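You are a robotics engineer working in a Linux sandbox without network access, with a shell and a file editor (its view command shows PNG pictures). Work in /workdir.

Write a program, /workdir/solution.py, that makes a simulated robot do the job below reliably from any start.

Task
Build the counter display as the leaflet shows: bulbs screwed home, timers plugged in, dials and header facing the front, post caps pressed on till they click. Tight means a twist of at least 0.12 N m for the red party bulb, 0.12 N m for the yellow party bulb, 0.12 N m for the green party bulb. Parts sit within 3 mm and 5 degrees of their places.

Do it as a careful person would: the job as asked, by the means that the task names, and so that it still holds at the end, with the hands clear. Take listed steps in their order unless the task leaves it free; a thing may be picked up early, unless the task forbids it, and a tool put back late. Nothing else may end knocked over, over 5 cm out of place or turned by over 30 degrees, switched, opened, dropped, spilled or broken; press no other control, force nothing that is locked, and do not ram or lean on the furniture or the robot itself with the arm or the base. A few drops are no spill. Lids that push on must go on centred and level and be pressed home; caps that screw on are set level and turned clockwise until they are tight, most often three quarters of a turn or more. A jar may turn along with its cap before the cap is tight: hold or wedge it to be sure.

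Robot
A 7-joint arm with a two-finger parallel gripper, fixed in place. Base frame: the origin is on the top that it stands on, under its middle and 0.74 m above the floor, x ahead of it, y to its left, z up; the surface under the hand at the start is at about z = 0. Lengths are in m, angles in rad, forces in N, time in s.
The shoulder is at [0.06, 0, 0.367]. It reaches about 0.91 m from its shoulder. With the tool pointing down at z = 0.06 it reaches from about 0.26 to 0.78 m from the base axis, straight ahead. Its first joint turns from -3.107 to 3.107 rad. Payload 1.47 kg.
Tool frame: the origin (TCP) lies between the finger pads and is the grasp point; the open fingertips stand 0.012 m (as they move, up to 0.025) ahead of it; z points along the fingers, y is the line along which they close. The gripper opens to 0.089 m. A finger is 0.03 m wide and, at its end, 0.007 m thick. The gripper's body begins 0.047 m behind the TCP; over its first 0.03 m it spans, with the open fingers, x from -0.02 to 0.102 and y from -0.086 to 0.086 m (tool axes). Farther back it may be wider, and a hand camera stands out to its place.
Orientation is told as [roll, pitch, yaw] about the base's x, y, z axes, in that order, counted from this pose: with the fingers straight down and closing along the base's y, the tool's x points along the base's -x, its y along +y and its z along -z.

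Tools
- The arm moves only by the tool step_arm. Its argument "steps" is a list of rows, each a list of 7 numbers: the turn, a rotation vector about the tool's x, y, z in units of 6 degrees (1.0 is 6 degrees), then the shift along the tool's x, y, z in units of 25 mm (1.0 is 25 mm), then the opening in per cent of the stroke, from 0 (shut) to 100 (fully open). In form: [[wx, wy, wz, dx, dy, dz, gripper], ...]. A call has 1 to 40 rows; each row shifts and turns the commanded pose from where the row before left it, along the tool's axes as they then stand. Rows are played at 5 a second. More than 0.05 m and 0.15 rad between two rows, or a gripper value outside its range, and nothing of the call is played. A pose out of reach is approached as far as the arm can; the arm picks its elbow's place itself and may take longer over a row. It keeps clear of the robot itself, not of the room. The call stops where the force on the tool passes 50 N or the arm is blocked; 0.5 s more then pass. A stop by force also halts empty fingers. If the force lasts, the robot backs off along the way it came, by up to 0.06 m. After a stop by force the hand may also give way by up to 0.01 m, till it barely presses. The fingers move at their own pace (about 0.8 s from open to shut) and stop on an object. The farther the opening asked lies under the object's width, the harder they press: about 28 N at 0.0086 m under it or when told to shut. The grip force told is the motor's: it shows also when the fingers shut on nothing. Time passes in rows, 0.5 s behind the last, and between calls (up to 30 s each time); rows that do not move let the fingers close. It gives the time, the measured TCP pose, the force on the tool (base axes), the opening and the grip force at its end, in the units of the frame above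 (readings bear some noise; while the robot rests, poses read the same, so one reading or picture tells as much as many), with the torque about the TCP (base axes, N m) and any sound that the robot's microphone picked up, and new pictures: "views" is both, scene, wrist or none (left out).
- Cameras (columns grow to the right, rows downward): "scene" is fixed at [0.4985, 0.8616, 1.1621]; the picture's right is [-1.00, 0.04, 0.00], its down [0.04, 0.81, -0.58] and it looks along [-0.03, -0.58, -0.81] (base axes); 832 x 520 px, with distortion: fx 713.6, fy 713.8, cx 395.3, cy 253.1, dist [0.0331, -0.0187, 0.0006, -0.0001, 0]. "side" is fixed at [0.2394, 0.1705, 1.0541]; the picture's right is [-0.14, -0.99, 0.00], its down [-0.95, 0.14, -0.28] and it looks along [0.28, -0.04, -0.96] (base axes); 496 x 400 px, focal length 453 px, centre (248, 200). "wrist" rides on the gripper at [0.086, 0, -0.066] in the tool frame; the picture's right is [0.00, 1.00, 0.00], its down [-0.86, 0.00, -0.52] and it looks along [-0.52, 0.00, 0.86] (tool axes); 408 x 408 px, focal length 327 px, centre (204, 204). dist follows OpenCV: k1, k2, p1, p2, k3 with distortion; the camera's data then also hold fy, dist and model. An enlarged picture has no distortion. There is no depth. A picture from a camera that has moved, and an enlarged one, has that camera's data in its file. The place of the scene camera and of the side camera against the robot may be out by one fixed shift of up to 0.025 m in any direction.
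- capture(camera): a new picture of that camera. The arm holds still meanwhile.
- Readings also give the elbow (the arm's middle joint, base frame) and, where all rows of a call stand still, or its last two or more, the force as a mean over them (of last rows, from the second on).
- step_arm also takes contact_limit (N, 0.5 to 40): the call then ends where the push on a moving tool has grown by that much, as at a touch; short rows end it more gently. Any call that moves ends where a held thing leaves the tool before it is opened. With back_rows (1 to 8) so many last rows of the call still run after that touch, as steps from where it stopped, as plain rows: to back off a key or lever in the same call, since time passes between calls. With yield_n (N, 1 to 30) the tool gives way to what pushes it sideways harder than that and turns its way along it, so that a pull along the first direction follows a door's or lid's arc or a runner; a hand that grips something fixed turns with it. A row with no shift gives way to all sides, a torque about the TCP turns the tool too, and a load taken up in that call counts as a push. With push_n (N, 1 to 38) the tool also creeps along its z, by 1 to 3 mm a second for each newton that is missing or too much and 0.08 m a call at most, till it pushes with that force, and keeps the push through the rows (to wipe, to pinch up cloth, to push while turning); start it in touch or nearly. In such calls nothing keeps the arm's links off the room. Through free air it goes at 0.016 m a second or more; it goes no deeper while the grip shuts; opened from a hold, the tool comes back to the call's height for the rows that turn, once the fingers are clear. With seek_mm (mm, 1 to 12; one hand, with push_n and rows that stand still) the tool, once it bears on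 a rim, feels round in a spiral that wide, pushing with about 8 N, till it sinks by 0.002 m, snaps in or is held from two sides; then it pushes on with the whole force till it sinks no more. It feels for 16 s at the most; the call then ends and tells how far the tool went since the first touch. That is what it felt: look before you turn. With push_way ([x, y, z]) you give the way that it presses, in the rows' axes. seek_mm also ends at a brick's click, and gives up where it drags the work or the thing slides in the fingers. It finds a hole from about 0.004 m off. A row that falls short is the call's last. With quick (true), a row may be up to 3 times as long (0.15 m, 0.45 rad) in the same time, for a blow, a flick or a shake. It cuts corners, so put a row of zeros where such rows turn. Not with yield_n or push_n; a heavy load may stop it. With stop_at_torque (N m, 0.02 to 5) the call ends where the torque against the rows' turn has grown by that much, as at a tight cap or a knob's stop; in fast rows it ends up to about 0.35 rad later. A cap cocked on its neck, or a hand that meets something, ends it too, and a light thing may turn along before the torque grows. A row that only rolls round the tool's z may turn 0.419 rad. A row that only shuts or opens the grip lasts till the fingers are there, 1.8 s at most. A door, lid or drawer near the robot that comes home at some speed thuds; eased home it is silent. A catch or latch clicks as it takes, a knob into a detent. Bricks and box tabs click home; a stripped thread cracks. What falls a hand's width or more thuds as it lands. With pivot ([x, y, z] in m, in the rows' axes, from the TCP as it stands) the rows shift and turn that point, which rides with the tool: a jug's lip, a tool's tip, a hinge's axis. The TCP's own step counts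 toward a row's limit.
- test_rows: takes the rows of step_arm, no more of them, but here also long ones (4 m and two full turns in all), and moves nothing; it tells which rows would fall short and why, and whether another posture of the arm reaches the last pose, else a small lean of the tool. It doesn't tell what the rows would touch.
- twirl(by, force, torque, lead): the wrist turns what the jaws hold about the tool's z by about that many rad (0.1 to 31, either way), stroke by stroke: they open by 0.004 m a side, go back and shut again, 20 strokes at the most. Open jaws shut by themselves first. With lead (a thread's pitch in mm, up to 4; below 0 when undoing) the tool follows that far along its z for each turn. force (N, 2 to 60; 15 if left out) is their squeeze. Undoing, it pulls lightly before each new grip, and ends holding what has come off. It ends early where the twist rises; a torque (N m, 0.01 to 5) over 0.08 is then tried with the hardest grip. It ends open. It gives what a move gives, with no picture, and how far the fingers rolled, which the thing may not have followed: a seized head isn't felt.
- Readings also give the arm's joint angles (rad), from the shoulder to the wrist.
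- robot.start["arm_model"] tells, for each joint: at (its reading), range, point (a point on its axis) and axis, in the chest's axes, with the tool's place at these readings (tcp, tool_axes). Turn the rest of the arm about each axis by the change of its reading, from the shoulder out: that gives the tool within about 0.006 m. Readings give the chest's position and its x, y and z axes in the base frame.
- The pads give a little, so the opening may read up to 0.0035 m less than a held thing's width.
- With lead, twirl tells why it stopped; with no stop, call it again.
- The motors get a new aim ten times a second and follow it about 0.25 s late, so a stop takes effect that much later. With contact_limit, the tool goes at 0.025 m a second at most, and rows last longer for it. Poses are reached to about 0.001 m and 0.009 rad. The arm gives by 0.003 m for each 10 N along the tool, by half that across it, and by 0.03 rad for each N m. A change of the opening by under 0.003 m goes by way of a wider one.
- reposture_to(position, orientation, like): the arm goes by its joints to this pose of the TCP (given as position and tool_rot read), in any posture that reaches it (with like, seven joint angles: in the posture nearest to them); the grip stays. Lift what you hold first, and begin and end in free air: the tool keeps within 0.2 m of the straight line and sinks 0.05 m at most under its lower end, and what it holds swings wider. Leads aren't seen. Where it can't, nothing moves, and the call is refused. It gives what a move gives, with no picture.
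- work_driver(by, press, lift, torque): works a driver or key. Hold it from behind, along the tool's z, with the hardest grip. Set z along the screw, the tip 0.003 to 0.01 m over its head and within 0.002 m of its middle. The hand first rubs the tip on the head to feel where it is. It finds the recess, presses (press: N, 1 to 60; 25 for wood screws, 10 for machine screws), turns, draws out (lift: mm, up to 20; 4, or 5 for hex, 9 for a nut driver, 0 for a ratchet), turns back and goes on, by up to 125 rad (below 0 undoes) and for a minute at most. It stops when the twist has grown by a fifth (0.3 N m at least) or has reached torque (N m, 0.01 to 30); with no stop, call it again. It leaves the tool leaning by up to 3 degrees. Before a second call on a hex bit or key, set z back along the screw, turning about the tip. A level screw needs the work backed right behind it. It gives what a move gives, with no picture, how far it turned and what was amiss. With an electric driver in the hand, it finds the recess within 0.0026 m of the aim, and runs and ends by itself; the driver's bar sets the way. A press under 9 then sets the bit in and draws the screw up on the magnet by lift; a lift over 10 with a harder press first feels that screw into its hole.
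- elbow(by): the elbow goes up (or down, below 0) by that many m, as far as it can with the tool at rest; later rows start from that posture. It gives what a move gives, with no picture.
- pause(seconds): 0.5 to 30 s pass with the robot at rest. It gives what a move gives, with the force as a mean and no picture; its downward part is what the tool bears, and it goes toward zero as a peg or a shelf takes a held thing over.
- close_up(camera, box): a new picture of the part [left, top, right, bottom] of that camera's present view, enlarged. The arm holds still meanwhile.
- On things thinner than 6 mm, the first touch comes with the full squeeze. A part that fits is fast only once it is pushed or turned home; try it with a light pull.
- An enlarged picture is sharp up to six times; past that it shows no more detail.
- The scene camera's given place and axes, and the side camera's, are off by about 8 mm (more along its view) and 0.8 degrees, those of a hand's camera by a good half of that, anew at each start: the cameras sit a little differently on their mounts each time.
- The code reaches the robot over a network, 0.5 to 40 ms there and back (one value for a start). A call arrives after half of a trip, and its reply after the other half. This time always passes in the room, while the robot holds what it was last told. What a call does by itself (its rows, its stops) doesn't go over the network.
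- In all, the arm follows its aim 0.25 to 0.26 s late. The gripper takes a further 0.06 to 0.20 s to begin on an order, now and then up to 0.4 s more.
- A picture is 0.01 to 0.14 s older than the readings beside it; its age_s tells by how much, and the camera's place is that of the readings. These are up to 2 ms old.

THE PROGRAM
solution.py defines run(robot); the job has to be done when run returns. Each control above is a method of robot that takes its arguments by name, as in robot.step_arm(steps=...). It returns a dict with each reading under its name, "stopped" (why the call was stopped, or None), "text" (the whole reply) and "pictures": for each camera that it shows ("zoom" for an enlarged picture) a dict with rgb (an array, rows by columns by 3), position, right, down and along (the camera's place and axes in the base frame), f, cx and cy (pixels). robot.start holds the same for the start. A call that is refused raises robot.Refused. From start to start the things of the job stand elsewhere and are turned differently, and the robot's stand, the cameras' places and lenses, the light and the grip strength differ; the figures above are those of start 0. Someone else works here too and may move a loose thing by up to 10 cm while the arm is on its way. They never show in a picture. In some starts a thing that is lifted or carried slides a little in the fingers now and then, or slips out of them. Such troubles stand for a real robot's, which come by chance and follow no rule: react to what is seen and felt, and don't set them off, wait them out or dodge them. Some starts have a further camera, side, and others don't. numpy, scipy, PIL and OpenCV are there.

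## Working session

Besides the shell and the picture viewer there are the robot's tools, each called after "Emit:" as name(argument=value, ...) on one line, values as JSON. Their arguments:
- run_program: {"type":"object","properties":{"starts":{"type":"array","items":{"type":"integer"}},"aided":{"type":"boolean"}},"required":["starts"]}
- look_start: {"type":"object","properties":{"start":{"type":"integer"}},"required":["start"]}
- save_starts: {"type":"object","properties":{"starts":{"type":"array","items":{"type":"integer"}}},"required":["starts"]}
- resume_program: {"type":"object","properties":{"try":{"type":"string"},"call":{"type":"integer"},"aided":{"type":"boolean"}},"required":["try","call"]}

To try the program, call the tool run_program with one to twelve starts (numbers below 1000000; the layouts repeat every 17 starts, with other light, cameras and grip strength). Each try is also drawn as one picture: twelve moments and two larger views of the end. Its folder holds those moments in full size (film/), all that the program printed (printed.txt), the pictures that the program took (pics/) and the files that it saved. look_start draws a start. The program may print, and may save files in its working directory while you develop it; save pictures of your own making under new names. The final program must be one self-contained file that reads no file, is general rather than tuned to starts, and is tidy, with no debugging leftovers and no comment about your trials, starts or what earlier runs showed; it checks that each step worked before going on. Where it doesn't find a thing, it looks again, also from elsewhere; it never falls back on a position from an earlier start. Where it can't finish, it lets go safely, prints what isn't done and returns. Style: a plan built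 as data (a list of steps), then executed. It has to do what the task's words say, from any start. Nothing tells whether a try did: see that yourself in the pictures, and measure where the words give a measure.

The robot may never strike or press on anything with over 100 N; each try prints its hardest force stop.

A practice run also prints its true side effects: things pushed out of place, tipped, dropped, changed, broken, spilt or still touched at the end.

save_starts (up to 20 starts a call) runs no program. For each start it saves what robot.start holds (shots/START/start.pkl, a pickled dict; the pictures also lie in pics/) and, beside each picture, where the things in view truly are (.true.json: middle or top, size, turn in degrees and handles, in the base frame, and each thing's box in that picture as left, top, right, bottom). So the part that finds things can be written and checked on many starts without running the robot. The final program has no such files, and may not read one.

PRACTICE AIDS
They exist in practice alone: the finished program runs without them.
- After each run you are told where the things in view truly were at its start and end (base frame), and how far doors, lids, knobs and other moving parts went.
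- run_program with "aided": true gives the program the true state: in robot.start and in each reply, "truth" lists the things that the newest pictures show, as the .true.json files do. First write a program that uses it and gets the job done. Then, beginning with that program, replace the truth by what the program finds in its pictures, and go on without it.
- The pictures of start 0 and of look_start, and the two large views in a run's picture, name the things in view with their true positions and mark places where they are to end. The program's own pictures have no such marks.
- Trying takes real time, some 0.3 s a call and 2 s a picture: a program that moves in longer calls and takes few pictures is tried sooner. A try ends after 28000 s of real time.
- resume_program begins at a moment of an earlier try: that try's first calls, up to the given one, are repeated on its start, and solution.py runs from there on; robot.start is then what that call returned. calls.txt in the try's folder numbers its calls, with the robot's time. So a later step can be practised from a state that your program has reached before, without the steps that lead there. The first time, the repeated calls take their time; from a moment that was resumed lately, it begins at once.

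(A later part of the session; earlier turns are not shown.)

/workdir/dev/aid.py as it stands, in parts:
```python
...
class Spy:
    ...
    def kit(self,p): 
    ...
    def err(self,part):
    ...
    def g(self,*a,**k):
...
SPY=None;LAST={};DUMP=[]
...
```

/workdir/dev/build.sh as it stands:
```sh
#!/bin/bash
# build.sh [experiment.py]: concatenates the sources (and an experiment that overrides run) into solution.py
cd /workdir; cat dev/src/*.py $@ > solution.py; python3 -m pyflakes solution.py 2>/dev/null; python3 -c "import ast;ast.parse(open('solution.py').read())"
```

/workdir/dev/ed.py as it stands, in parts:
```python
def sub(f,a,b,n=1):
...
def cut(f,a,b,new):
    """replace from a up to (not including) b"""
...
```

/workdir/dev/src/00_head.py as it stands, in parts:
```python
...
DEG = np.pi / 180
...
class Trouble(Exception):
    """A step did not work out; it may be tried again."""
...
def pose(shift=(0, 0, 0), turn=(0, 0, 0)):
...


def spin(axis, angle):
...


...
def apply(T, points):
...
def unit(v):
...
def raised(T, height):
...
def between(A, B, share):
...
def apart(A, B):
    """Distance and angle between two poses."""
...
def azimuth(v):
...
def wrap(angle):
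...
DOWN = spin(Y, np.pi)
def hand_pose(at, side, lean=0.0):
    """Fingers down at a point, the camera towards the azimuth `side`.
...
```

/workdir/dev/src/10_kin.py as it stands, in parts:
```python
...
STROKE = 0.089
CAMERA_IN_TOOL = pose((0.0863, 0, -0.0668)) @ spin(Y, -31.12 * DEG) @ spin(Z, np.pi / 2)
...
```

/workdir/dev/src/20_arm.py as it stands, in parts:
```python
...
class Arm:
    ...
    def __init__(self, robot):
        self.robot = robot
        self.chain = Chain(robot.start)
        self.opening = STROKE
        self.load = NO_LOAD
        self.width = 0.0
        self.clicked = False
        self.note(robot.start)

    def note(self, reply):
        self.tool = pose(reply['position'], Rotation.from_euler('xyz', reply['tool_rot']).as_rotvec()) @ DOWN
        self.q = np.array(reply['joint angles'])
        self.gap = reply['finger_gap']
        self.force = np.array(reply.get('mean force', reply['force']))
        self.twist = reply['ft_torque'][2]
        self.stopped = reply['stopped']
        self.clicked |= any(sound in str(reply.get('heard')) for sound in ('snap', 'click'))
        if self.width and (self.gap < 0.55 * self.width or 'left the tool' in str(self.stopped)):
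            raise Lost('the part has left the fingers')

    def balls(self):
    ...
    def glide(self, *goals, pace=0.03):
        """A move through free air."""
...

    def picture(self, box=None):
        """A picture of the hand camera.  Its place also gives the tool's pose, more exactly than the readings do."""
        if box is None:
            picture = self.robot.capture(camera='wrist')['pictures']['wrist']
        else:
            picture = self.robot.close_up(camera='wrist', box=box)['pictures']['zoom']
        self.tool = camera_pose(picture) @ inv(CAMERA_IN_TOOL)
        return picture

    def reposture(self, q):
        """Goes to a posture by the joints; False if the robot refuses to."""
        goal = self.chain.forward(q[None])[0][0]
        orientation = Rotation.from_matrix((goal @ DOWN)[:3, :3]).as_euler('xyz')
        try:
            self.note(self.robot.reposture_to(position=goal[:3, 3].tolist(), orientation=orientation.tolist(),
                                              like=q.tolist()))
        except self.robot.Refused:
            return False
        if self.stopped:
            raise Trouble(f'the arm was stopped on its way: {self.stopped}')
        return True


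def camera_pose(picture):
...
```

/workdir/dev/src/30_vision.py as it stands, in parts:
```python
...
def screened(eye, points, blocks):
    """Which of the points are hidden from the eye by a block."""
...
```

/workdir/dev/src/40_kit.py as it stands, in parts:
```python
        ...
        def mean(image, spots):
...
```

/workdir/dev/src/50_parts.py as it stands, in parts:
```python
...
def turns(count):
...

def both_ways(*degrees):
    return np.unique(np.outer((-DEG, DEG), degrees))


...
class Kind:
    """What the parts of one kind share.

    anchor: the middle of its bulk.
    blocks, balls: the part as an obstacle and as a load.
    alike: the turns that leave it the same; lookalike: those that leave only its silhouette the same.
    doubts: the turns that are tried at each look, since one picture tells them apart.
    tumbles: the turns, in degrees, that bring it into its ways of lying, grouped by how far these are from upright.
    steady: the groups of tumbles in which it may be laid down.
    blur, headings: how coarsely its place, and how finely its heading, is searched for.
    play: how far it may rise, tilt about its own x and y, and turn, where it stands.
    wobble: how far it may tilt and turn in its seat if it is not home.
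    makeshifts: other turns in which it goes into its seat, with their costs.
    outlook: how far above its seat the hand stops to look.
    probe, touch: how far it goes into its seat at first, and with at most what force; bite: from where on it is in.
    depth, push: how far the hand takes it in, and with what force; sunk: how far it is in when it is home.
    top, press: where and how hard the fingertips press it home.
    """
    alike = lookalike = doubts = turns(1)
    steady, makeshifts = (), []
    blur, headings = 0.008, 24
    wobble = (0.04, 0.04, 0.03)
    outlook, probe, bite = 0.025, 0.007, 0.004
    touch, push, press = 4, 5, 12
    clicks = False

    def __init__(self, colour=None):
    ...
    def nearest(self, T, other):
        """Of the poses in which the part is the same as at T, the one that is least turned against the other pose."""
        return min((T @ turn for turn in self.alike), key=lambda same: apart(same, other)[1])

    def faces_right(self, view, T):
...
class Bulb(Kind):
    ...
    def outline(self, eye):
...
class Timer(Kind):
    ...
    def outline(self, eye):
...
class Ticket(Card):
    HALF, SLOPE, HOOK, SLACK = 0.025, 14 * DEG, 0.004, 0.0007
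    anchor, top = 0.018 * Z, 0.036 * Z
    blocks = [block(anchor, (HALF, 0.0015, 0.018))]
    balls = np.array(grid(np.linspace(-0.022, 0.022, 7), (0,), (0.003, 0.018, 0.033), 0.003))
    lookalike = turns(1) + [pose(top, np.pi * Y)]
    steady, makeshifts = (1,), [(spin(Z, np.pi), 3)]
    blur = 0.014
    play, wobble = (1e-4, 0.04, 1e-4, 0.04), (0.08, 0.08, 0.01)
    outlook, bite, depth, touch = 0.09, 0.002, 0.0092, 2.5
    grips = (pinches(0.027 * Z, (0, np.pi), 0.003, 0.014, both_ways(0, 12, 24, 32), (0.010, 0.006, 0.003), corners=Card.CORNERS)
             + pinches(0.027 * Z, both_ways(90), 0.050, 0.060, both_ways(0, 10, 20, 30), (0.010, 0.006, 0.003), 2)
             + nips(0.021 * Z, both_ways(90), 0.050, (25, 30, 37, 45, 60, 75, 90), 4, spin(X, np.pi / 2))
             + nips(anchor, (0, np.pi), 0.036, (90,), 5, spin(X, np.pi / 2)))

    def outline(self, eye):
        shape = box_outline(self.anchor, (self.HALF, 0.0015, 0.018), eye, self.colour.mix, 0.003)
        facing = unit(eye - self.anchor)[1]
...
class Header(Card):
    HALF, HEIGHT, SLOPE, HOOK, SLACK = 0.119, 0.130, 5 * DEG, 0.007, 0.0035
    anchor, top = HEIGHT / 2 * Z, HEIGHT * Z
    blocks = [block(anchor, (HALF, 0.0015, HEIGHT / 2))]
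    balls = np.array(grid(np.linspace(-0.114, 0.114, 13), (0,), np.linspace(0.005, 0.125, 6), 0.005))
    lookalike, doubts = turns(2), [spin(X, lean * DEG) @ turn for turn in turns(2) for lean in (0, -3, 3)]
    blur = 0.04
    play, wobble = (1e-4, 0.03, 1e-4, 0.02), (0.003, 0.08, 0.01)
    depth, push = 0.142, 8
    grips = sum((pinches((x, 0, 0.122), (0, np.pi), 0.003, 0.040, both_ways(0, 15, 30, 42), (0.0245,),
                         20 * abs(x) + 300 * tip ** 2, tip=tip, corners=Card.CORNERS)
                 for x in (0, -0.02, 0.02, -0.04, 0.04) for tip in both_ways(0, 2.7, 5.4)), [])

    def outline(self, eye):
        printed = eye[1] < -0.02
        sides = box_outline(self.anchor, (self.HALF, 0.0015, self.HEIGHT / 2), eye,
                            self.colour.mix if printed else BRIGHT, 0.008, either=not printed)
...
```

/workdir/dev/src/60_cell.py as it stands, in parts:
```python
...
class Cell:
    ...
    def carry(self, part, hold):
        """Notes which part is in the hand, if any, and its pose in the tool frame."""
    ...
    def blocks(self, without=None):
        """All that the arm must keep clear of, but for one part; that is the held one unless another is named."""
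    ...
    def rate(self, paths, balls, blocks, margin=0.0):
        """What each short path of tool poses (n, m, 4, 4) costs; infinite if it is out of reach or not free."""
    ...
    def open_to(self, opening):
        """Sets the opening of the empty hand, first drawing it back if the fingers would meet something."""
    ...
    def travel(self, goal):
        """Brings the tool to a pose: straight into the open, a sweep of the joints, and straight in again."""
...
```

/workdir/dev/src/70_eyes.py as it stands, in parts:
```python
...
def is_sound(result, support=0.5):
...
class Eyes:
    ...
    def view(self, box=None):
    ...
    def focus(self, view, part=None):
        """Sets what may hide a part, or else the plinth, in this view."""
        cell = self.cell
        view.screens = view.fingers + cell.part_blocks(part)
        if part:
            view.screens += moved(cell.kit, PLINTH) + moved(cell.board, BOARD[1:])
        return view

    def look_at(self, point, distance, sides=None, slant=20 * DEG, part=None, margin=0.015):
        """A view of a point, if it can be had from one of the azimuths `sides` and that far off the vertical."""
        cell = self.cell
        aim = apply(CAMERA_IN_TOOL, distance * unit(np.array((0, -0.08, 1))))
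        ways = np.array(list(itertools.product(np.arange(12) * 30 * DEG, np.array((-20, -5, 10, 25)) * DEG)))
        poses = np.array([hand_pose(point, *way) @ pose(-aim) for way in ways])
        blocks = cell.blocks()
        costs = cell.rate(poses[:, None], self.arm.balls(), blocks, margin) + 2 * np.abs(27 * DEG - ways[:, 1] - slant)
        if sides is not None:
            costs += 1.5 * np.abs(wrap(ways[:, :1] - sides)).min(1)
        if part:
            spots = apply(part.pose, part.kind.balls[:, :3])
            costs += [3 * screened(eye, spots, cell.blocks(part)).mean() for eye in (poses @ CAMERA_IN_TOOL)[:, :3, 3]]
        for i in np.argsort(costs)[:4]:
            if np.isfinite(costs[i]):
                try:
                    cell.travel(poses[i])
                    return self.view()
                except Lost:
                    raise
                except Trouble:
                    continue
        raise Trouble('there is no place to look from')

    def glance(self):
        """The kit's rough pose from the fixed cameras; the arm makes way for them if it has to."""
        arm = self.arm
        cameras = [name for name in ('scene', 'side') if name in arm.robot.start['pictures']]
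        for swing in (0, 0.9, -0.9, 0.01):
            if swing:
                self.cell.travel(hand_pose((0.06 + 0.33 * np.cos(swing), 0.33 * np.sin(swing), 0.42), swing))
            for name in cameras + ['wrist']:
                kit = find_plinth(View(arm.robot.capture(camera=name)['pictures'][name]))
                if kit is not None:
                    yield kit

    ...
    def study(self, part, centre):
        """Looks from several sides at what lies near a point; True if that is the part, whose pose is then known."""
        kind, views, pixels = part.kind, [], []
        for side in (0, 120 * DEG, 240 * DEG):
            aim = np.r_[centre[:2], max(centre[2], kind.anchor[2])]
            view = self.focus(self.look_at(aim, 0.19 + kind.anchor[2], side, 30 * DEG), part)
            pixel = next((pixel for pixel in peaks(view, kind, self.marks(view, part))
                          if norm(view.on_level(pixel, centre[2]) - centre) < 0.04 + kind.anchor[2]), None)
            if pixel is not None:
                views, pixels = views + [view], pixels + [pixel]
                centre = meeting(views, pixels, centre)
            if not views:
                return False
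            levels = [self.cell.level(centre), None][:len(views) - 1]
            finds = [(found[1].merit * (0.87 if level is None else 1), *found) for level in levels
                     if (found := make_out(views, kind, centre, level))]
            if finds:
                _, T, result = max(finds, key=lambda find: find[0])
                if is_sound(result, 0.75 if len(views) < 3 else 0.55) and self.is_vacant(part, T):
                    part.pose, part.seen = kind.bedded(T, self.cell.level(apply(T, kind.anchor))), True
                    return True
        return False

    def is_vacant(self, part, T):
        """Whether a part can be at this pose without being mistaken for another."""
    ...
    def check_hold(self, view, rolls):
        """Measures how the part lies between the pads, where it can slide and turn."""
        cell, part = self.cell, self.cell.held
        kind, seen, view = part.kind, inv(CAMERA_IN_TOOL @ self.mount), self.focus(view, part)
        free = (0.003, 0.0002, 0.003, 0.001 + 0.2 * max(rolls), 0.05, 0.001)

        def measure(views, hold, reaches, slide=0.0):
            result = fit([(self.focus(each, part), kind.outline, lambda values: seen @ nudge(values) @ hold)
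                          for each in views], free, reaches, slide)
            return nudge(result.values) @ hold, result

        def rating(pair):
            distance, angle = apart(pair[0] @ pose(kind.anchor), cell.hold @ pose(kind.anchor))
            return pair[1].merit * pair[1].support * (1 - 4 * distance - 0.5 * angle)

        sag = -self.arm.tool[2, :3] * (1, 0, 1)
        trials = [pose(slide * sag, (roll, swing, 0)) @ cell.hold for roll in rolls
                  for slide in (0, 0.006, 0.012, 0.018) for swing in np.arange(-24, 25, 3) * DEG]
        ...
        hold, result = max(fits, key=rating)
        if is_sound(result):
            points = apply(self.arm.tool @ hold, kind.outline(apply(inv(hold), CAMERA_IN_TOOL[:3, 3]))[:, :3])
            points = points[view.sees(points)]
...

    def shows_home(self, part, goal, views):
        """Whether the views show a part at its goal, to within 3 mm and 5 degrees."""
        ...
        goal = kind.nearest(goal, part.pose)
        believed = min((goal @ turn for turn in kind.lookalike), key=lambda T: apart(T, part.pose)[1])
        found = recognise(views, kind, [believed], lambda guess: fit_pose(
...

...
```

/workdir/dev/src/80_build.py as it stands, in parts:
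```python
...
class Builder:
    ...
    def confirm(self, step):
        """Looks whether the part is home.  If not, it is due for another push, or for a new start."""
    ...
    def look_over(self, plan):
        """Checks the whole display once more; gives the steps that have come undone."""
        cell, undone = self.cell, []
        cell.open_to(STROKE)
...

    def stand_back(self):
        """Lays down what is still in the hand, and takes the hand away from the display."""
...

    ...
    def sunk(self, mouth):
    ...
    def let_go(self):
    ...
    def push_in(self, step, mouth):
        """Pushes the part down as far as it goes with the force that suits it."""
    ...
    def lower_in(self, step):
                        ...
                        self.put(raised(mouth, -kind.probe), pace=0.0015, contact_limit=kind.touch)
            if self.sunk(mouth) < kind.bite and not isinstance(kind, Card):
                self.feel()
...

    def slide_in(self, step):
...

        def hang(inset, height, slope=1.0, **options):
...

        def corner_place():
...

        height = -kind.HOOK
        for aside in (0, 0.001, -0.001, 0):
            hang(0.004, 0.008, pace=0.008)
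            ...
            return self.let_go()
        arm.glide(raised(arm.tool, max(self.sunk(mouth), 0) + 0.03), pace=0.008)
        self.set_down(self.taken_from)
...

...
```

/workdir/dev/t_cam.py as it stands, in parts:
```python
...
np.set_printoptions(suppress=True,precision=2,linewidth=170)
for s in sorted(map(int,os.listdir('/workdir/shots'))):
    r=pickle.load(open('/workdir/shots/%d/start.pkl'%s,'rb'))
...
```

```bash
cd /workdir; sed -i "s/^for s in sorted(map(int,os.listdir('\/workdir\/shots'))):/for s in [s for s in sorted(map(int,os.listdir('\/workdir\/shots'))) if s>int(sys.argv[1])]:/; s/^    print(s,.*/    print(s,1000*d[:3,3],p['f'],p['cx'],p['rgb'].shape[0],[(k,round(v['f']),v['rgb'].shape[1],np.array(v['position'])) for k,v in r['pictures'].items() if k!='wrist'])/; /^print(r.keys/d" dev/t_cam.py; python dev/t_cam.py 48 | sed 's/array//g'
```

```text
51 [ 0.2   0.41 -0.1 ] 327.1 204.0 408 [('scene', 714, 832, ([0.84, 1.08, 0.81])), ('side', 445, 496, ([0.21, 0.23, 1.04]))]
68 [0.3  0.22 0.02] 327.1 204.0 408 [('scene', 714, 832, ([0.43, 0.81, 0.71])), ('side', 472, 496, ([0.18, 0.32, 1.01]))]
85 [0.1  0.62 0.14] 327.1 204.0 408 [('scene', 629, 832, ([0.64, 0.77, 0.73])), ('side', 484, 496, ([0.2 , 0.33, 1.02]))]
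102 [ 0.5  -0.21 -0.24] 327.1 204.0 408 [('scene', 714, 832, ([0.47, 0.97, 1.07])), ('side', 449, 496, ([0.27, 0.21, 1.06]))]
119 [0.27 0.34 0.21] 327.1 204.0 408 [('scene', 571, 832, ([0.57, 0.61, 0.9 ])), ('side', 550, 496, ([0.2 , 0.32, 1.39]))]
1000 [ 0.03 -0.84 -0.16] 327.1 204.0 408 [('scene', 583, 832, ([0.07, 0.71, 0.72])), ('side', 459, 496, ([ 0.35, -0.04,  1.06]))]
1001 [-0.9   0.19 -0.12] 327.1 204.0 408 [('scene', 583, 832, ([0.08, 1.02, 0.73])), ('side', 426, 496, ([-0.05,  0.5 ,  1.03]))]
1002 [-0.5  -0.65 -0.28] 327.1 204.0 408 [('scene', 497, 832, ([0.69, 0.6 , 0.86])), ('side', 453, 496, ([0.31, 0.19, 1.05]))]
5003 [-0.3  -0.41 -0.48] 327.1 204.0 408 [('scene', 714, 832, ([0.54, 0.84, 1.18])), ('side', 550, 496, ([0.08, 0.32, 1.36]))]
20004 [-0.    0.36 -0.02] 327.1 204.0 408 [('scene', 714, 832, ([-0.19,  0.97,  1.17])), ('side', 437, 496, ([-0.05,  0.2 ,  1.03]))]
77777 [-0.7   0.22  0.02] 327.1 204.0 408 [('scene', 714, 832, ([-0.27,  0.72,  0.62])), ('side', 457, 496, ([0.43, 0.15, 1.07]))]
123456 [-0.3   1.01  0.26] 327.1 204.0 408 [('scene', 624, 832, ([-0.13,  0.61,  0.85])), ('side', 399, 496, ([0.33, 0.2 , 1.08]))]
234567 [-0.5  -0.86 -0.52] 327.1 204.0 408 [('scene', 714, 832, ([0.87, 1.06, 0.84])), ('side', 550, 496, ([0.2 , 0.55, 1.32]))]
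345678 [ 0.7  -0.16  0.84] 327.1 204.0 408 [('scene', 714, 832, ([0.52, 1.07, 0.95])), ('side', 487, 496, ([0.5 , 0.06, 1.07]))]
456789 [-0.3  -0.19 -0.46] 327.1 204.0 408 [('scene', 567, 832, ([0.66, 0.57, 0.89])), ('side', 348, 496, ([0.42, 0.03, 1.06]))]
567890 [ 0.2  -0.65 -0.28] 327.1 204.0 408 [('scene', 714, 832, ([0.59, 1.01, 1.04])), ('side', 454, 496, ([0.25, 0.22, 1.06]))]
678901 [-0.69  0.16 -0.26] 327.1 204.0 408 [('scene', 614, 832, ([0.65, 0.71, 0.75])), ('side', 500, 496, ([0.32, 0.17, 1.08]))]
789012 [0.2  0.12 0.19] 327.1 204.0 408 [('scene', 694, 832, ([0.63, 0.77, 0.73])), ('side', 452, 496, ([0.21, 0.22, 1.05]))]
890123 [ 0.5  -0.17 -0.1 ] 327.1 204.0 408 [('scene', 714, 832, ([-0.05,  1.36,  0.79])), ('side', 469, 496, ([0.39, 0.35, 1.06]))]
999999 [-0.2   0.22  0.02] 327.1 204.0 408 [('scene', 578, 832, ([0.73, 0.69, 0.78])), ('side', 469, 496, ([0.31, 0.29, 1.06]))]
```

```bash
cd /workdir/dev; cat > /tmp/e1.py <<'E'
from ed import *
sub('2',"""        self.clicked = False
        self.note(robot.start)
""","""        self.clicked = False
        self.camera, self.sightings = CAMERA_IN_TOOL, 0
        self.note(robot.start)
""")
sub('2',"""        self.tool = pose(reply['position'], Rotation.from_euler('xyz', reply['tool_rot']).as_rotvec()) @ DOWN
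""","""        turn = Rotation.from_euler('xyz', reply['tool_rot']).as_rotvec()
        self.tool = self.reading = pose(reply['position'], turn) @ DOWN
""")
cut('2',"    def picture(self","    def reposture",'''    def picture(self, box=None):
        """A picture of the hand camera.

        The camera's place on the hand is averaged over all pictures; with it, each gives the tool's pose more exactly
        than the readings do.
        """
        if box is not None:
            return self.robot.close_up(camera='wrist', box=box)['pictures']['zoom']
        picture = self.robot.capture(camera='wrist')['pictures']['wrist']
        self.sightings += 1
        self.camera = between(self.camera, inv(self.reading) @ camera_pose(picture), 1 / self.sightings)
        self.tool = camera_pose(picture) @ inv(self.camera)
        return picture

''')
sub('7',"inv(CAMERA_IN_TOOL @ self.mount), self.focus","inv(self.arm.camera @ self.mount), self.focus")
sub('7',"kind.outline(apply(inv(hold), CAMERA_IN_TOOL[:3, 3]))","kind.outline(inv(seen @ hold)[:3, 3])")
cut('7',"    def look_at(self","    def glance",'''    def viewpoints(self, point, distance, sides, slant, part, margin):
        """The few best poses of the tool for a view of a point."""
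        cell = self.cell
        aim = apply(CAMERA_IN_TOOL, distance * unit(np.array((0, -0.08, 1))))
        ways = np.array(list(itertools.product(np.arange(12) * 30 * DEG, np.array((-20, -5, 10, 25)) * DEG)))
        poses = np.array([hand_pose(point, *way) @ pose(-aim) for way in ways])
        costs = cell.rate(poses[:, None], self.arm.balls(), cell.blocks(), margin)
        costs += 2 * np.abs(27 * DEG - ways[:, 1] - slant)
        if sides is not None:
            costs += 1.5 * np.abs(wrap(ways[:, :1] - sides)).min(1)
        if part:
            spots = apply(part.pose, part.kind.balls[:, :3])
            costs += [3 * screened(eye, spots, cell.blocks(part)).mean() for eye in (poses @ CAMERA_IN_TOOL)[:, :3, 3]]
        return [poses[i] for i in np.argsort(costs)[:4] if np.isfinite(costs[i])]

    def look_at(self, point, distance, sides=None, slant=20 * DEG, part=None, margin=0.015):
        """A view of a point: if it can be had, from that distance, one of those azimuths and that far off the vertical."""
        for farther in (0, 0.06, 0.13, 0.22):
            for goal in self.viewpoints(point, distance + farther, sides, slant, part, margin):
                try:
                    self.cell.travel(goal)
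                    return self.view()
                except Lost:
                    raise
                except Trouble:
                    continue
        raise Trouble('there is no place to look from')

''')
sub('7',"""                if is_sound(result, 0.75 if len(views) < 3 else 0.55) and self.is_vacant(part, T):
""","""                if is_sound(result, 0.75 if len(views) < 3 else 0.55) and self.is_vacant(part, T):
                    T = nearest(T, kind.twins, part.pose)
""")
sub('7',"believed = min((goal @ turn for turn in kind.lookalike), key=lambda T: apart(T, part.pose)[1])","believed = nearest(goal, kind.lookalike + kind.twins, part.pose)")
sub('5','''        return min((T @ turn for turn in self.alike), key=lambda same: apart(same, other)[1])
''','''        return nearest(T, self.alike, other)
''')
sub('5','''def both_ways(''','''def nearest(T, choices, other):
    """A pose, with that one of some turns which leaves it least turned against another pose."""
    return min((T @ turn for turn in choices), key=lambda turned: apart(turned, other)[1])


def both_ways(''')
sub('5',"""    alike: the turns that leave it the same; lookalike: those that leave only its silhouette the same.
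""","""    alike: the turns that leave it the same; twins: those that leave it looking the same.
    lookalike: the turns that leave only its silhouette the same.
""")
sub('5',"alike = lookalike = doubts = turns(1)","alike = twins = lookalike = doubts = turns(1)")
sub('5',"""    lookalike = turns(1) + [pose(top, np.pi * Y)]
    steady, makeshifts = (1,), [(spin(Z, np.pi), 3)]
""","""    twins, lookalike = turns(2), turns(1) + [pose(top, np.pi * Y)]
    steady, makeshifts = (1,), [(twins[1], 8)]
""")
sub('5',"outlook, bite, depth, touch = 0.09, 0.002, 0.0092, 2.5","outlook, bite, depth = 0.09, 0.003, 0.0092")
sub('5',"    depth, push = 0.142, 8","    bite, depth, push = 0.09, 0.142, 8")
sub('5',"makeshifts: other turns in which it goes into its seat, with their costs.","makeshifts: other turns in which it may be stood in its seat for a new grip, with their costs.")
cut('8',"        cell, undone = self.cell, []","    def stand_back",'''        cell = self.cell
        cell.open_to(STROKE)
        views = [self.eyes.look_at(apply(cell.kit, 0.1 * Z), 0.4, azimuth(cell.kit[:, 0]) + side, 35 * DEG, margin=0.04)
                 for side in (-30 * DEG, -150 * DEG)]
        for step in plan:
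            if not self.eyes.shows_home(step.part, step.goal(cell.kit), views):
                with contextlib.suppress(Trouble):
                    self.confirm(step)
        return [step for step in plan if step.state != 'done']

''')
sub('8',"            if self.sunk(mouth) < kind.bite and not isinstance(kind, Card):","            if self.sunk(mouth) < kind.bite:")
cut('8',"        height = -kind.HOOK\n","        arm.glide(raised(arm.tool, max(self.sunk(mouth), 0) + 0.03)",'''        def is_at_end(stops):
            """The farther a stop is from where the groove should end, the more often it has to recur."""
            repeats = sum(abs(stop - stops[-1]) < 0.0005 + kind.SLACK / 4 for stop in stops)
            return repeats > np.searchsorted((0.0008, 0.0015 + kind.SLACK), abs(stops[-1]))

        height, clear, stops = -kind.HOOK, 0.008, []
        for aside in (0, 0.001, -0.001, 0):
            if hang(0.004, clear, pace=0.005, contact_limit=5) and hang(0.004, height, pace=0.0015, contact_limit=3.5):
                break
            clear = corner_place()[1] + 0.006
        else:
            # A corner that is stopped wherever it is tried has met the groove's bottom: the card hangs that much lower.
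            slide = corner_place()[1] + kind.depth
            if slide < 0.02:
                self.cell.carry(self.cell.held, inv(arm.tool) @ raised(arm.tool @ self.cell.hold, -slide))
            height = corner_place()[1] + 0.004
            hang(0.004, height)
        for force in np.arange(1.6, 3.7, 0.4):
            if hang(-0.007 - 2 * kind.SLACK, height, pace=0.0007, contact_limit=force):
                break
            stops.append(corner_place()[0] + kind.SLACK)
            if is_at_end(stops):
                hang(stops[-1], height, 0, turn=kind.SLOPE / 10, contact_limit=4)
                hang(stops[-1], max(-0.02, 0.003 - kind.depth), 0, pace=0.002, contact_limit=4)
                if self.sunk(mouth) > 0.002:
                    self.push_in(step, mouth)
                if self.sunk(mouth) > kind.bite:
                    step.state = 'home'
                    return self.let_go()
                break
''')
E
python /tmp/e1.py 2>&1 || PYTHONPATH=. python /tmp/e1.py
cat > exp_edge.py <<'E'
ONLY=('ticket',)
Ticket.grips=[g for g in Ticket.grips if g.width>0.01]
_feel=Builder.feel
def feel(self):
    f=lambda:1000*apply(inv(self.cell.kit),(self.arm.tool@self.cell.hold)[:3,3])
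    a=f();_feel(self);self.cell.held.pose=self.arm.tool@self.cell.hold;print(' feel',SPY.n,a,'->',f(),self.arm.stopped,SPY.err(self.cell.held))
Builder.feel=feel
E
cd ..; bash dev/build.sh dev/aid.py dev/exp_edge.py; grep -n "CAMERA_IN_TOOL" dev/src/*.py dev/*.py | cut -c1-140; grep -n "\.camera\b" dev/src/*.py | head
```

```text
Traceback (most recent call last):
  File "/tmp/e1.py", line 1, in <module>
    from ed import *
ModuleNotFoundError: No module named 'ed'
dev/src/10_kin.py:4:CAMERA_IN_TOOL = pose((0.0863, 0, -0.0668)) @ spin(Y, -31.12 * DEG) @ spin(Z, np.pi / 2)
dev/src/20_arm.py:16:        self.camera, self.sightings = CAMERA_IN_TOOL, 0
dev/src/70_eyes.py:110:        aim = apply(CAMERA_IN_TOOL, distance * unit(np.array((0, -0.08, 1))))
dev/src/70_eyes.py:119:            costs += [3 * screened(eye, spots, cell.blocks(part)).mean() for eye in (poses @ CAMERA_IN_TOOL)[:, :3, 3
dev/t_cam.py:9:    d=inv(CAMERA_IN_TOOL)@C
dev/src/20_arm.py:16:        self.camera, self.sightings = CAMERA_IN_TOOL, 0
dev/src/20_arm.py:91:        self.camera = between(self.camera, inv(self.reading) @ camera_pose(picture), 1 / self.sightings)
dev/src/20_arm.py:92:        self.tool = camera_pose(picture) @ inv(self.camera)
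dev/src/70_eyes.py:334:        kind, seen, view = part.kind, inv(self.arm.camera @ self.mount), self.focus(view, part)
```

Emit:
run_program(starts=[34,48,40,41,53,54], aided=true)

```text
start 34: the program ran to its end; ended at 203 s after 95 calls; force stops 0; side effects: none; picture: runs/029_start34/film.png
truly, at the start (base frame, m): grooved post middle [0.694, 0.289, 0.098], turned -135.0 degrees; grooved post middle [0.764, 0.218, 0.098], turned -135.0 degrees; header board middle [0.786, 0.296, 0.074], turned -45.0 degrees; red price ticket middle [0.697, 0.172, 0.027], turned -135.0 degrees; yellow price ticket middle [0.747, 0.123, 0.027], turned -135.0 degrees; green price ticket middle [0.648, 0.222, 0.027], turned -135.0 degrees; post cap middle [0.63, 0.331, 0.018], turned -135.0 degrees; post cap middle [0.581, 0.282, 0.018], turned -135.0 degrees; red party bulb middle [0.372, -0.224, 0.048], turned -34.0 degrees; yellow party bulb middle [0.255, -0.079, 0.048], turned -135.0 degrees; green party bulb middle [0.319, -0.142, 0.048], turned -135.0 degrees; dial timer middle [0.199, -0.185, 0.04], turned -135.0 degrees; dial timer middle [0.291, -0.277, 0.04], turned -135.0 degrees
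truly, at the end (base frame, m): grooved post middle [0.694, 0.289, 0.098], turned -135.0 degrees; grooved post middle [0.764, 0.218, 0.098], turned -135.0 degrees; header board middle [0.786, 0.296, 0.074], turned -45.0 degrees; red price ticket middle [0.447, 0.179, 0.053], turned -135.0 degrees; yellow price ticket middle [0.396, 0.128, 0.053], turned -135.0 degrees; green price ticket middle [0.345, 0.076, 0.053], turned -135.0 degrees; post cap middle [0.63, 0.332, 0.018], turned -135.0 degrees; post cap middle [0.581, 0.282, 0.018], turned -135.0 degrees; red party bulb middle [0.372, -0.224, 0.048], turned -34.0 degrees; yellow party bulb middle [0.255, -0.079, 0.048], turned -135.0 degrees; green party bulb middle [0.319, -0.142, 0.048], turned -135.0 degrees; dial timer middle [0.199, -0.185, 0.04], turned -135.0 degrees; dial timer middle [0.291, -0.277, 0.04], turned -135.0 degrees; display plinth middle [0.443, 0.081, 0.04], turned -135.0 degrees; display kit board middle [0.492, 0.031, 0.019], turned -135.0 degrees; display leaflet middle [0.698, -0.152, 0.133], turned -135.0 degrees
                                                                                                                                                                                                                                                                                                                                                                                                                                                                                                                                                                                                                                                                                                                                                                                                                                                                                                                                                                                                                                                                                                                                                                                                                                                                                                                                    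                                                                                                                                                                                                                                                                                                                                                                                                                                                                                                                                                                                                                                                                                                                                                                                                                                                                                                                                                                                                                                                                                                                                                                                                                NOT DONE [] [] calls 95 real 261 cpu 75 pics 29

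start 48: the program ran to its end; ended at 532 s after 324 calls; force stops 0; side effects: none; picture: runs/029_start48/film.png
truly, at the start (base frame, m): grooved post middle [0.286, 0.345, 0.098], turned -90.0 degrees; grooved post middle [0.386, 0.345, 0.098], turned -90.0 degrees; header board middle [0.346, 0.415, 0.074], turned 0.0 degrees; red price ticket middle [0.371, 0.265, 0.027], turned -90.0 degrees; yellow price ticket middle [0.441, 0.265, 0.027], turned -90.0 degrees; green price ticket middle [0.301, 0.265, 0.027], turned -90.0 degrees; post cap middle [0.231, 0.336, 0.018], turned -117.0 degrees; post cap middle [0.211, 0.26, 0.018], turned -90.0 degrees; red party bulb middle [0.432, -0.241, 0.048], turned 42.0 degrees; yellow party bulb middle [0.236, -0.225, 0.048], turned -90.0 degrees; green party bulb middle [0.312, -0.244, 0.048], turned 47.0 degrees; dial timer middle [0.271, -0.34, 0.04], turned -90.0 degrees; dial timer middle [0.401, -0.34, 0.04], turned -90.0 degrees; display leaflet middle [0.596, 0.02, 0.133], turned -90.0 degrees; display kit board middle [0.326, 0.02, 0.019], turned -90.0 degrees; display plinth middle [0.256, 0.02, 0.04], turned -90.0 degrees
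truly, at the end (base frame, m): grooved post middle [0.286, 0.345, 0.098], turned -90.0 degrees; grooved post middle [0.386, 0.345, 0.098], turned -90.0 degrees; header board middle [0.346, 0.415, 0.074], turned 0.0 degrees; red price ticket middle [0.19, 0.092, 0.053], turned -91.0 degrees; yellow price ticket middle [0.19, 0.02, 0.053], turned 90.0 degrees; green price ticket middle [0.19, -0.052, 0.053], turned -90.0 degrees; post cap middle [0.231, 0.336, 0.018], turned -117.0 degrees; post cap middle [0.211, 0.26, 0.018], turned -90.0 degrees; red party bulb middle [0.432, -0.241, 0.048], turned 42.0 degrees; yellow party bulb middle [0.236, -0.225, 0.048], turned -90.0 degrees; green party bulb middle [0.312, -0.244, 0.048], turned 47.0 degrees; dial timer middle [0.271, -0.34, 0.04], turned -90.0 degrees; dial timer middle [0.401, -0.34, 0.04], turned -90.0 degrees; display plinth middle [0.256, 0.02, 0.04], turned -90.0 degrees; display kit board middle [0.326, 0.02, 0.019], turned -90.0 degrees; display leaflet middle [0.596, 0.02, 0.133], turned -90.0 degrees
                                                                                                                                                                                                                                                                                                                                                                                                                                                                                                                                                                                                                                                                                                                                                                                                                                                                                                                                                                                                                                                                                                                                                                                                                                                                                                                                                               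                                                                                                                                                                                                                                                                                                                                                                                                                                                                                                                                                                                                                                                                                                                                                                                                                                                                                                                                                                                                                                                                                                                                                        NOT DONE ['slot in the yellow ticket'] [] calls 324 real 550 cpu 148 pics 91

start 40: the program ran to its end; ended at 219 s after 96 calls; force stops 0; side effects: none; picture: runs/029_start40/film.png
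truly, at the start (base frame, m): grooved post middle [0.658, 0.254, 0.098], turned -135.0 degrees; grooved post middle [0.729, 0.183, 0.098], turned -135.0 degrees; header board middle [0.75, 0.261, 0.074], turned -45.0 degrees; red price ticket middle [0.662, 0.137, 0.027], turned -135.0 degrees; yellow price ticket middle [0.711, 0.088, 0.027], turned -135.0 degrees; green price ticket middle [0.612, 0.187, 0.027], turned -135.0 degrees; post cap middle [0.595, 0.296, 0.018], turned -135.0 degrees; post cap middle [0.545, 0.233, 0.018], turned -40.0 degrees; red party bulb middle [0.347, -0.241, 0.048], turned -135.0 degrees; yellow party bulb middle [0.22, -0.114, 0.048], turned -135.0 degrees; green party bulb middle [0.284, -0.178, 0.048], turned -135.0 degrees; dial timer middle [0.163, -0.22, 0.04], turned -135.0 degrees; dial timer middle [0.264, -0.314, 0.04], turned 11.0 degrees; display plinth middle [0.407, 0.045, 0.04], turned -135.0 degrees; display kit board middle [0.457, -0.004, 0.019], turned -135.0 degrees
truly, at the end (base frame, m): grooved post middle [0.658, 0.254, 0.098], turned -135.0 degrees; grooved post middle [0.729, 0.183, 0.098], turned -135.0 degrees; header board middle [0.75, 0.261, 0.074], turned -45.0 degrees; red price ticket middle [0.412, 0.143, 0.053], turned -135.0 degrees; yellow price ticket middle [0.36, 0.092, 0.053], turned -135.0 degrees; green price ticket middle [0.309, 0.041, 0.053], turned -135.0 degrees; post cap middle [0.595, 0.296, 0.018], turned -135.0 degrees; post cap middle [0.545, 0.233, 0.018], turned -40.0 degrees; red party bulb middle [0.347, -0.241, 0.048], turned -135.0 degrees; yellow party bulb middle [0.22, -0.114, 0.048], turned -135.0 degrees; green party bulb middle [0.284, -0.178, 0.048],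 turned -135.0 degrees; dial timer middle [0.163, -0.22, 0.04], turned -135.0 degrees; dial timer middle [0.264, -0.314, 0.04], turned 11.0 degrees; display plinth middle [0.407, 0.045, 0.04], turned -135.0 degrees; display kit board middle [0.457, -0.004, 0.019], turned -135.0 degrees; display leaflet middle [0.647, -0.195, 0.133], turned -135.0 degrees
                                                                                                                                                                                                                                                                                                                                                                                                                                                                                                                                                                                                                                                                                                                                                                                                                                                                                                                                                                                                                                                                                                                                                                                                                                                                                                                                                                                                                                                                                                                                                                                                                                                                                                                                                                                                                                                                                                                                                                                                                                                                                                                           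                                                                                                                                                                                                                                                                                                                                                                                                                         NOT DONE [] [] calls 96 real 287 cpu 73 pics 27

start 41: the program ran to its end; ended at 197 s after 96 calls; force stops 0; side effects: none; picture: runs/029_start41/film.png
truly, at the start (base frame, m): grooved post middle [0.286, 0.145, 0.098], turned -90.0 degrees; grooved post middle [0.386, 0.145, 0.098], turned -90.0 degrees; header board middle [0.346, 0.215, 0.074], turned 0.0 degrees; red price ticket middle [0.371, 0.065, 0.027], turned -90.0 degrees; yellow price ticket middle [0.441, 0.065, 0.027], turned -90.0 degrees; green price ticket middle [0.301, 0.065, 0.027], turned -90.0 degrees; post cap middle [0.211, 0.13, 0.018], turned -90.0 degrees; post cap middle [0.211, 0.06, 0.018], turned -90.0 degrees; red party bulb middle [0.416, -0.425, 0.048], turned -90.0 degrees; yellow party bulb middle [0.254, -0.442, 0.048], turned -141.0 degrees; green party bulb middle [0.326, -0.425, 0.048], turned -90.0 degrees; dial timer middle [0.271, -0.54, 0.04], turned -90.0 degrees; dial timer middle [0.401, -0.54, 0.04], turned -90.0 degrees; display leaflet middle [0.596, -0.18, 0.133], turned -90.0 degrees; display kit board middle [0.326, -0.18, 0.019], turned -90.0 degrees; display plinth middle [0.256, -0.18, 0.04], turned -90.0 degrees
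truly, at the end (base frame, m): grooved post middle [0.286, 0.145, 0.098], turned -90.0 degrees; grooved post middle [0.386, 0.145, 0.098], turned -90.0 degrees; header board middle [0.346, 0.215, 0.074], turned 0.0 degrees; red price ticket middle [0.19, -0.108, 0.053], turned -90.0 degrees; yellow price ticket middle [0.19, -0.18, 0.053], turned -90.0 degrees; green price ticket middle [0.19, -0.252, 0.053], turned -90.0 degrees; post cap middle [0.211, 0.13, 0.018], turned -90.0 degrees; post cap middle [0.211, 0.06, 0.018], turned -90.0 degrees; red party bulb middle [0.416, -0.425, 0.048], turned -90.0 degrees; yellow party bulb middle [0.254, -0.442, 0.048], turned -141.0 degrees; green party bulb middle [0.326, -0.425, 0.048], turned -90.0 degrees; dial timer middle [0.271, -0.54, 0.04], turned -90.0 degrees; dial timer middle [0.401, -0.54, 0.04], turned -90.0 degrees; display plinth middle [0.256, -0.18, 0.04], turned -90.0 degrees; display kit board middle [0.326, -0.18, 0.019], turned -90.0 degrees
                                                                                                                                                                                                                                                                                                                                                                                                                                                                                                                                                                                                                                                                                                                                                                                                                                                                                                                                                                                                                                                                                                                                                                                                                                                                                                                                                                                                                            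                                                                                                                                                                                                                                                                                                                                                                                                                                                                                                                                                                                                                                                                                                                                                                                                                                                                                                                                                                                                                                                                                                                        NOT DONE [] [] calls 96 real 267 cpu 67 pics 29

start 53: the program ran to its end; ended at 209 s after 98 calls; force stops 0; side effects: none; picture: runs/029_start53/film.png
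truly, at the start (base frame, m): grooved post middle [0.286, 0.445, 0.098], turned -90.0 degrees; grooved post middle [0.386, 0.445, 0.098], turned -90.0 degrees; header board middle [0.346, 0.515, 0.074], turned 0.0 degrees; red price ticket middle [0.371, 0.365, 0.027], turned -90.0 degrees; yellow price ticket middle [0.441, 0.365, 0.027], turned -90.0 degrees; green price ticket middle [0.301, 0.365, 0.027], turned -90.0 degrees; post cap middle [0.211, 0.43, 0.018], turned -90.0 degrees; post cap middle [0.206, 0.375, 0.018], turned 6.0 degrees; red party bulb middle [0.425, -0.144, 0.048], turned -33.0 degrees; yellow party bulb middle [0.236, -0.125, 0.048], turned -90.0 degrees; green party bulb middle [0.326, -0.125, 0.048], turned -90.0 degrees; dial timer middle [0.271, -0.24, 0.04], turned -90.0 degrees; dial timer middle [0.395, -0.255, 0.04], turned -45.0 degrees; display leaflet middle [0.596, 0.12, 0.133], turned -90.0 degrees; display kit board middle [0.326, 0.12, 0.019], turned -90.0 degrees; display plinth middle [0.256, 0.12, 0.04], turned -90.0 degrees
truly, at the end (base frame, m): grooved post middle [0.286, 0.445, 0.098], turned -90.0 degrees; grooved post middle [0.386, 0.445, 0.098], turned -90.0 degrees; header board middle [0.346, 0.515, 0.074], turned 0.0 degrees; red price ticket middle [0.19, 0.192, 0.053], turned -90.0 degrees; yellow price ticket middle [0.19, 0.12, 0.053], turned -90.0 degrees; green price ticket middle [0.19, 0.048, 0.053], turned -90.0 degrees; post cap middle [0.211, 0.43, 0.018], turned -90.0 degrees; post cap middle [0.206, 0.375, 0.018], turned 6.0 degrees; red party bulb middle [0.425, -0.144, 0.048], turned -33.0 degrees; yellow party bulb middle [0.236, -0.125, 0.048], turned -90.0 degrees; green party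 bulb middle [0.326, -0.125, 0.048], turned -90.0 degrees; dial timer middle [0.271, -0.24, 0.04], turned -90.0 degrees; dial timer middle [0.395, -0.255, 0.04], turned -45.0 degrees; display plinth middle [0.256, 0.12, 0.04], turned -90.0 degrees; display kit board middle [0.326, 0.12, 0.019], turned -90.0 degrees; display leaflet middle [0.596, 0.12, 0.133], turned -90.0 degrees
                                                                                                                                                                                                                                                                                                                                                                                                                                                                                                                                                                                                                                                                                                                                                                                                                                                                                                                                                                                                                                                                                                                                                                                                                                                                                                                                                                                                                                                                                                                                                                                                                                                                                                                                                                                                                                                                                                                                                                                                                                                                                                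                                                                                                                                                                                                                                                                                                                                                                                                                                                    NOT DONE [] [] calls 98 real 271 cpu 77 pics 29

start 54: the program ran to its end; ended at 230 s after 102 calls; force stops 0; side effects: none; picture: runs/029_start54/film.png
truly, at the start (base frame, m): grooved post middle [0.286, 0.645, 0.098], turned -90.0 degrees; grooved post middle [0.386, 0.645, 0.098], turned -90.0 degrees; header board middle [0.346, 0.715, 0.074], turned 0.0 degrees; red price ticket middle [0.371, 0.565, 0.027], turned -90.0 degrees; yellow price ticket middle [0.441, 0.565, 0.027], turned -90.0 degrees; green price ticket middle [0.301, 0.565, 0.027], turned -90.0 degrees; post cap middle [0.211, 0.63, 0.018], turned -90.0 degrees; post cap middle [0.211, 0.56, 0.018], turned -90.0 degrees; red party bulb middle [0.436, 0.068, 0.048], turned 159.0 degrees; yellow party bulb middle [0.236, 0.08, 0.048], turned -89.0 degrees; green party bulb middle [0.326, 0.075, 0.048], turned -90.0 degrees; dial timer middle [0.254, 0.032, 0.035], turned 126.0 degrees; dial timer middle [0.398, -0.031, 0.04], turned 12.0 degrees; display plinth middle [0.256, 0.32, 0.04], turned -90.0 degrees; display kit board middle [0.326, 0.32, 0.019], turned -90.0 degrees; display leaflet middle [0.596, 0.32, 0.133], turned -90.0 degrees
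truly, at the end (base frame, m): grooved post middle [0.286, 0.645, 0.098], turned -90.0 degrees; grooved post middle [0.386, 0.645, 0.098], turned -90.0 degrees; header board middle [0.346, 0.715, 0.074], turned 0.0 degrees; red price ticket middle [0.19, 0.393, 0.053], turned -90.0 degrees; yellow price ticket middle [0.19, 0.32, 0.053], turned -90.0 degrees; green price ticket middle [0.19, 0.248, 0.053], turned -89.0 degrees; post cap middle [0.211, 0.63, 0.018], turned -90.0 degrees; post cap middle [0.211, 0.56, 0.018], turned -90.0 degrees; red party bulb middle [0.436, 0.068, 0.048], turned 159.0 degrees; yellow party bulb middle [0.236, 0.08, 0.048], turned -89.0 degrees; green party bulb middle [0.326, 0.075, 0.048], turned -90.0 degrees; dial timer middle [0.254, 0.032, 0.035], turned 127.0 degrees; dial timer middle [0.398, -0.031, 0.04], turned 12.0 degrees; display plinth middle [0.256, 0.32, 0.04], turned -90.0 degrees; display kit board middle [0.326, 0.32, 0.019], turned -90.0 degrees; display leaflet middle [0.596, 0.32, 0.133], turned -90.0 degrees
                                                                                                                                                                                                                                                                                                                                                                                                                                                                                                                                                                                                                                                                                                                                                                                                                                                                                                                                                                                                                                                                                                                                                                                                                                                                                                                                                                  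                                                                                                                                                                                                                                                                                                                                                                                                                                                                                                                                                                                                                                                                                                                                                                                                                                                                                                                                                                                                                                                                                                                                                                                 NOT DONE [] [] calls 102 real 298 cpu 93 pics 31
```

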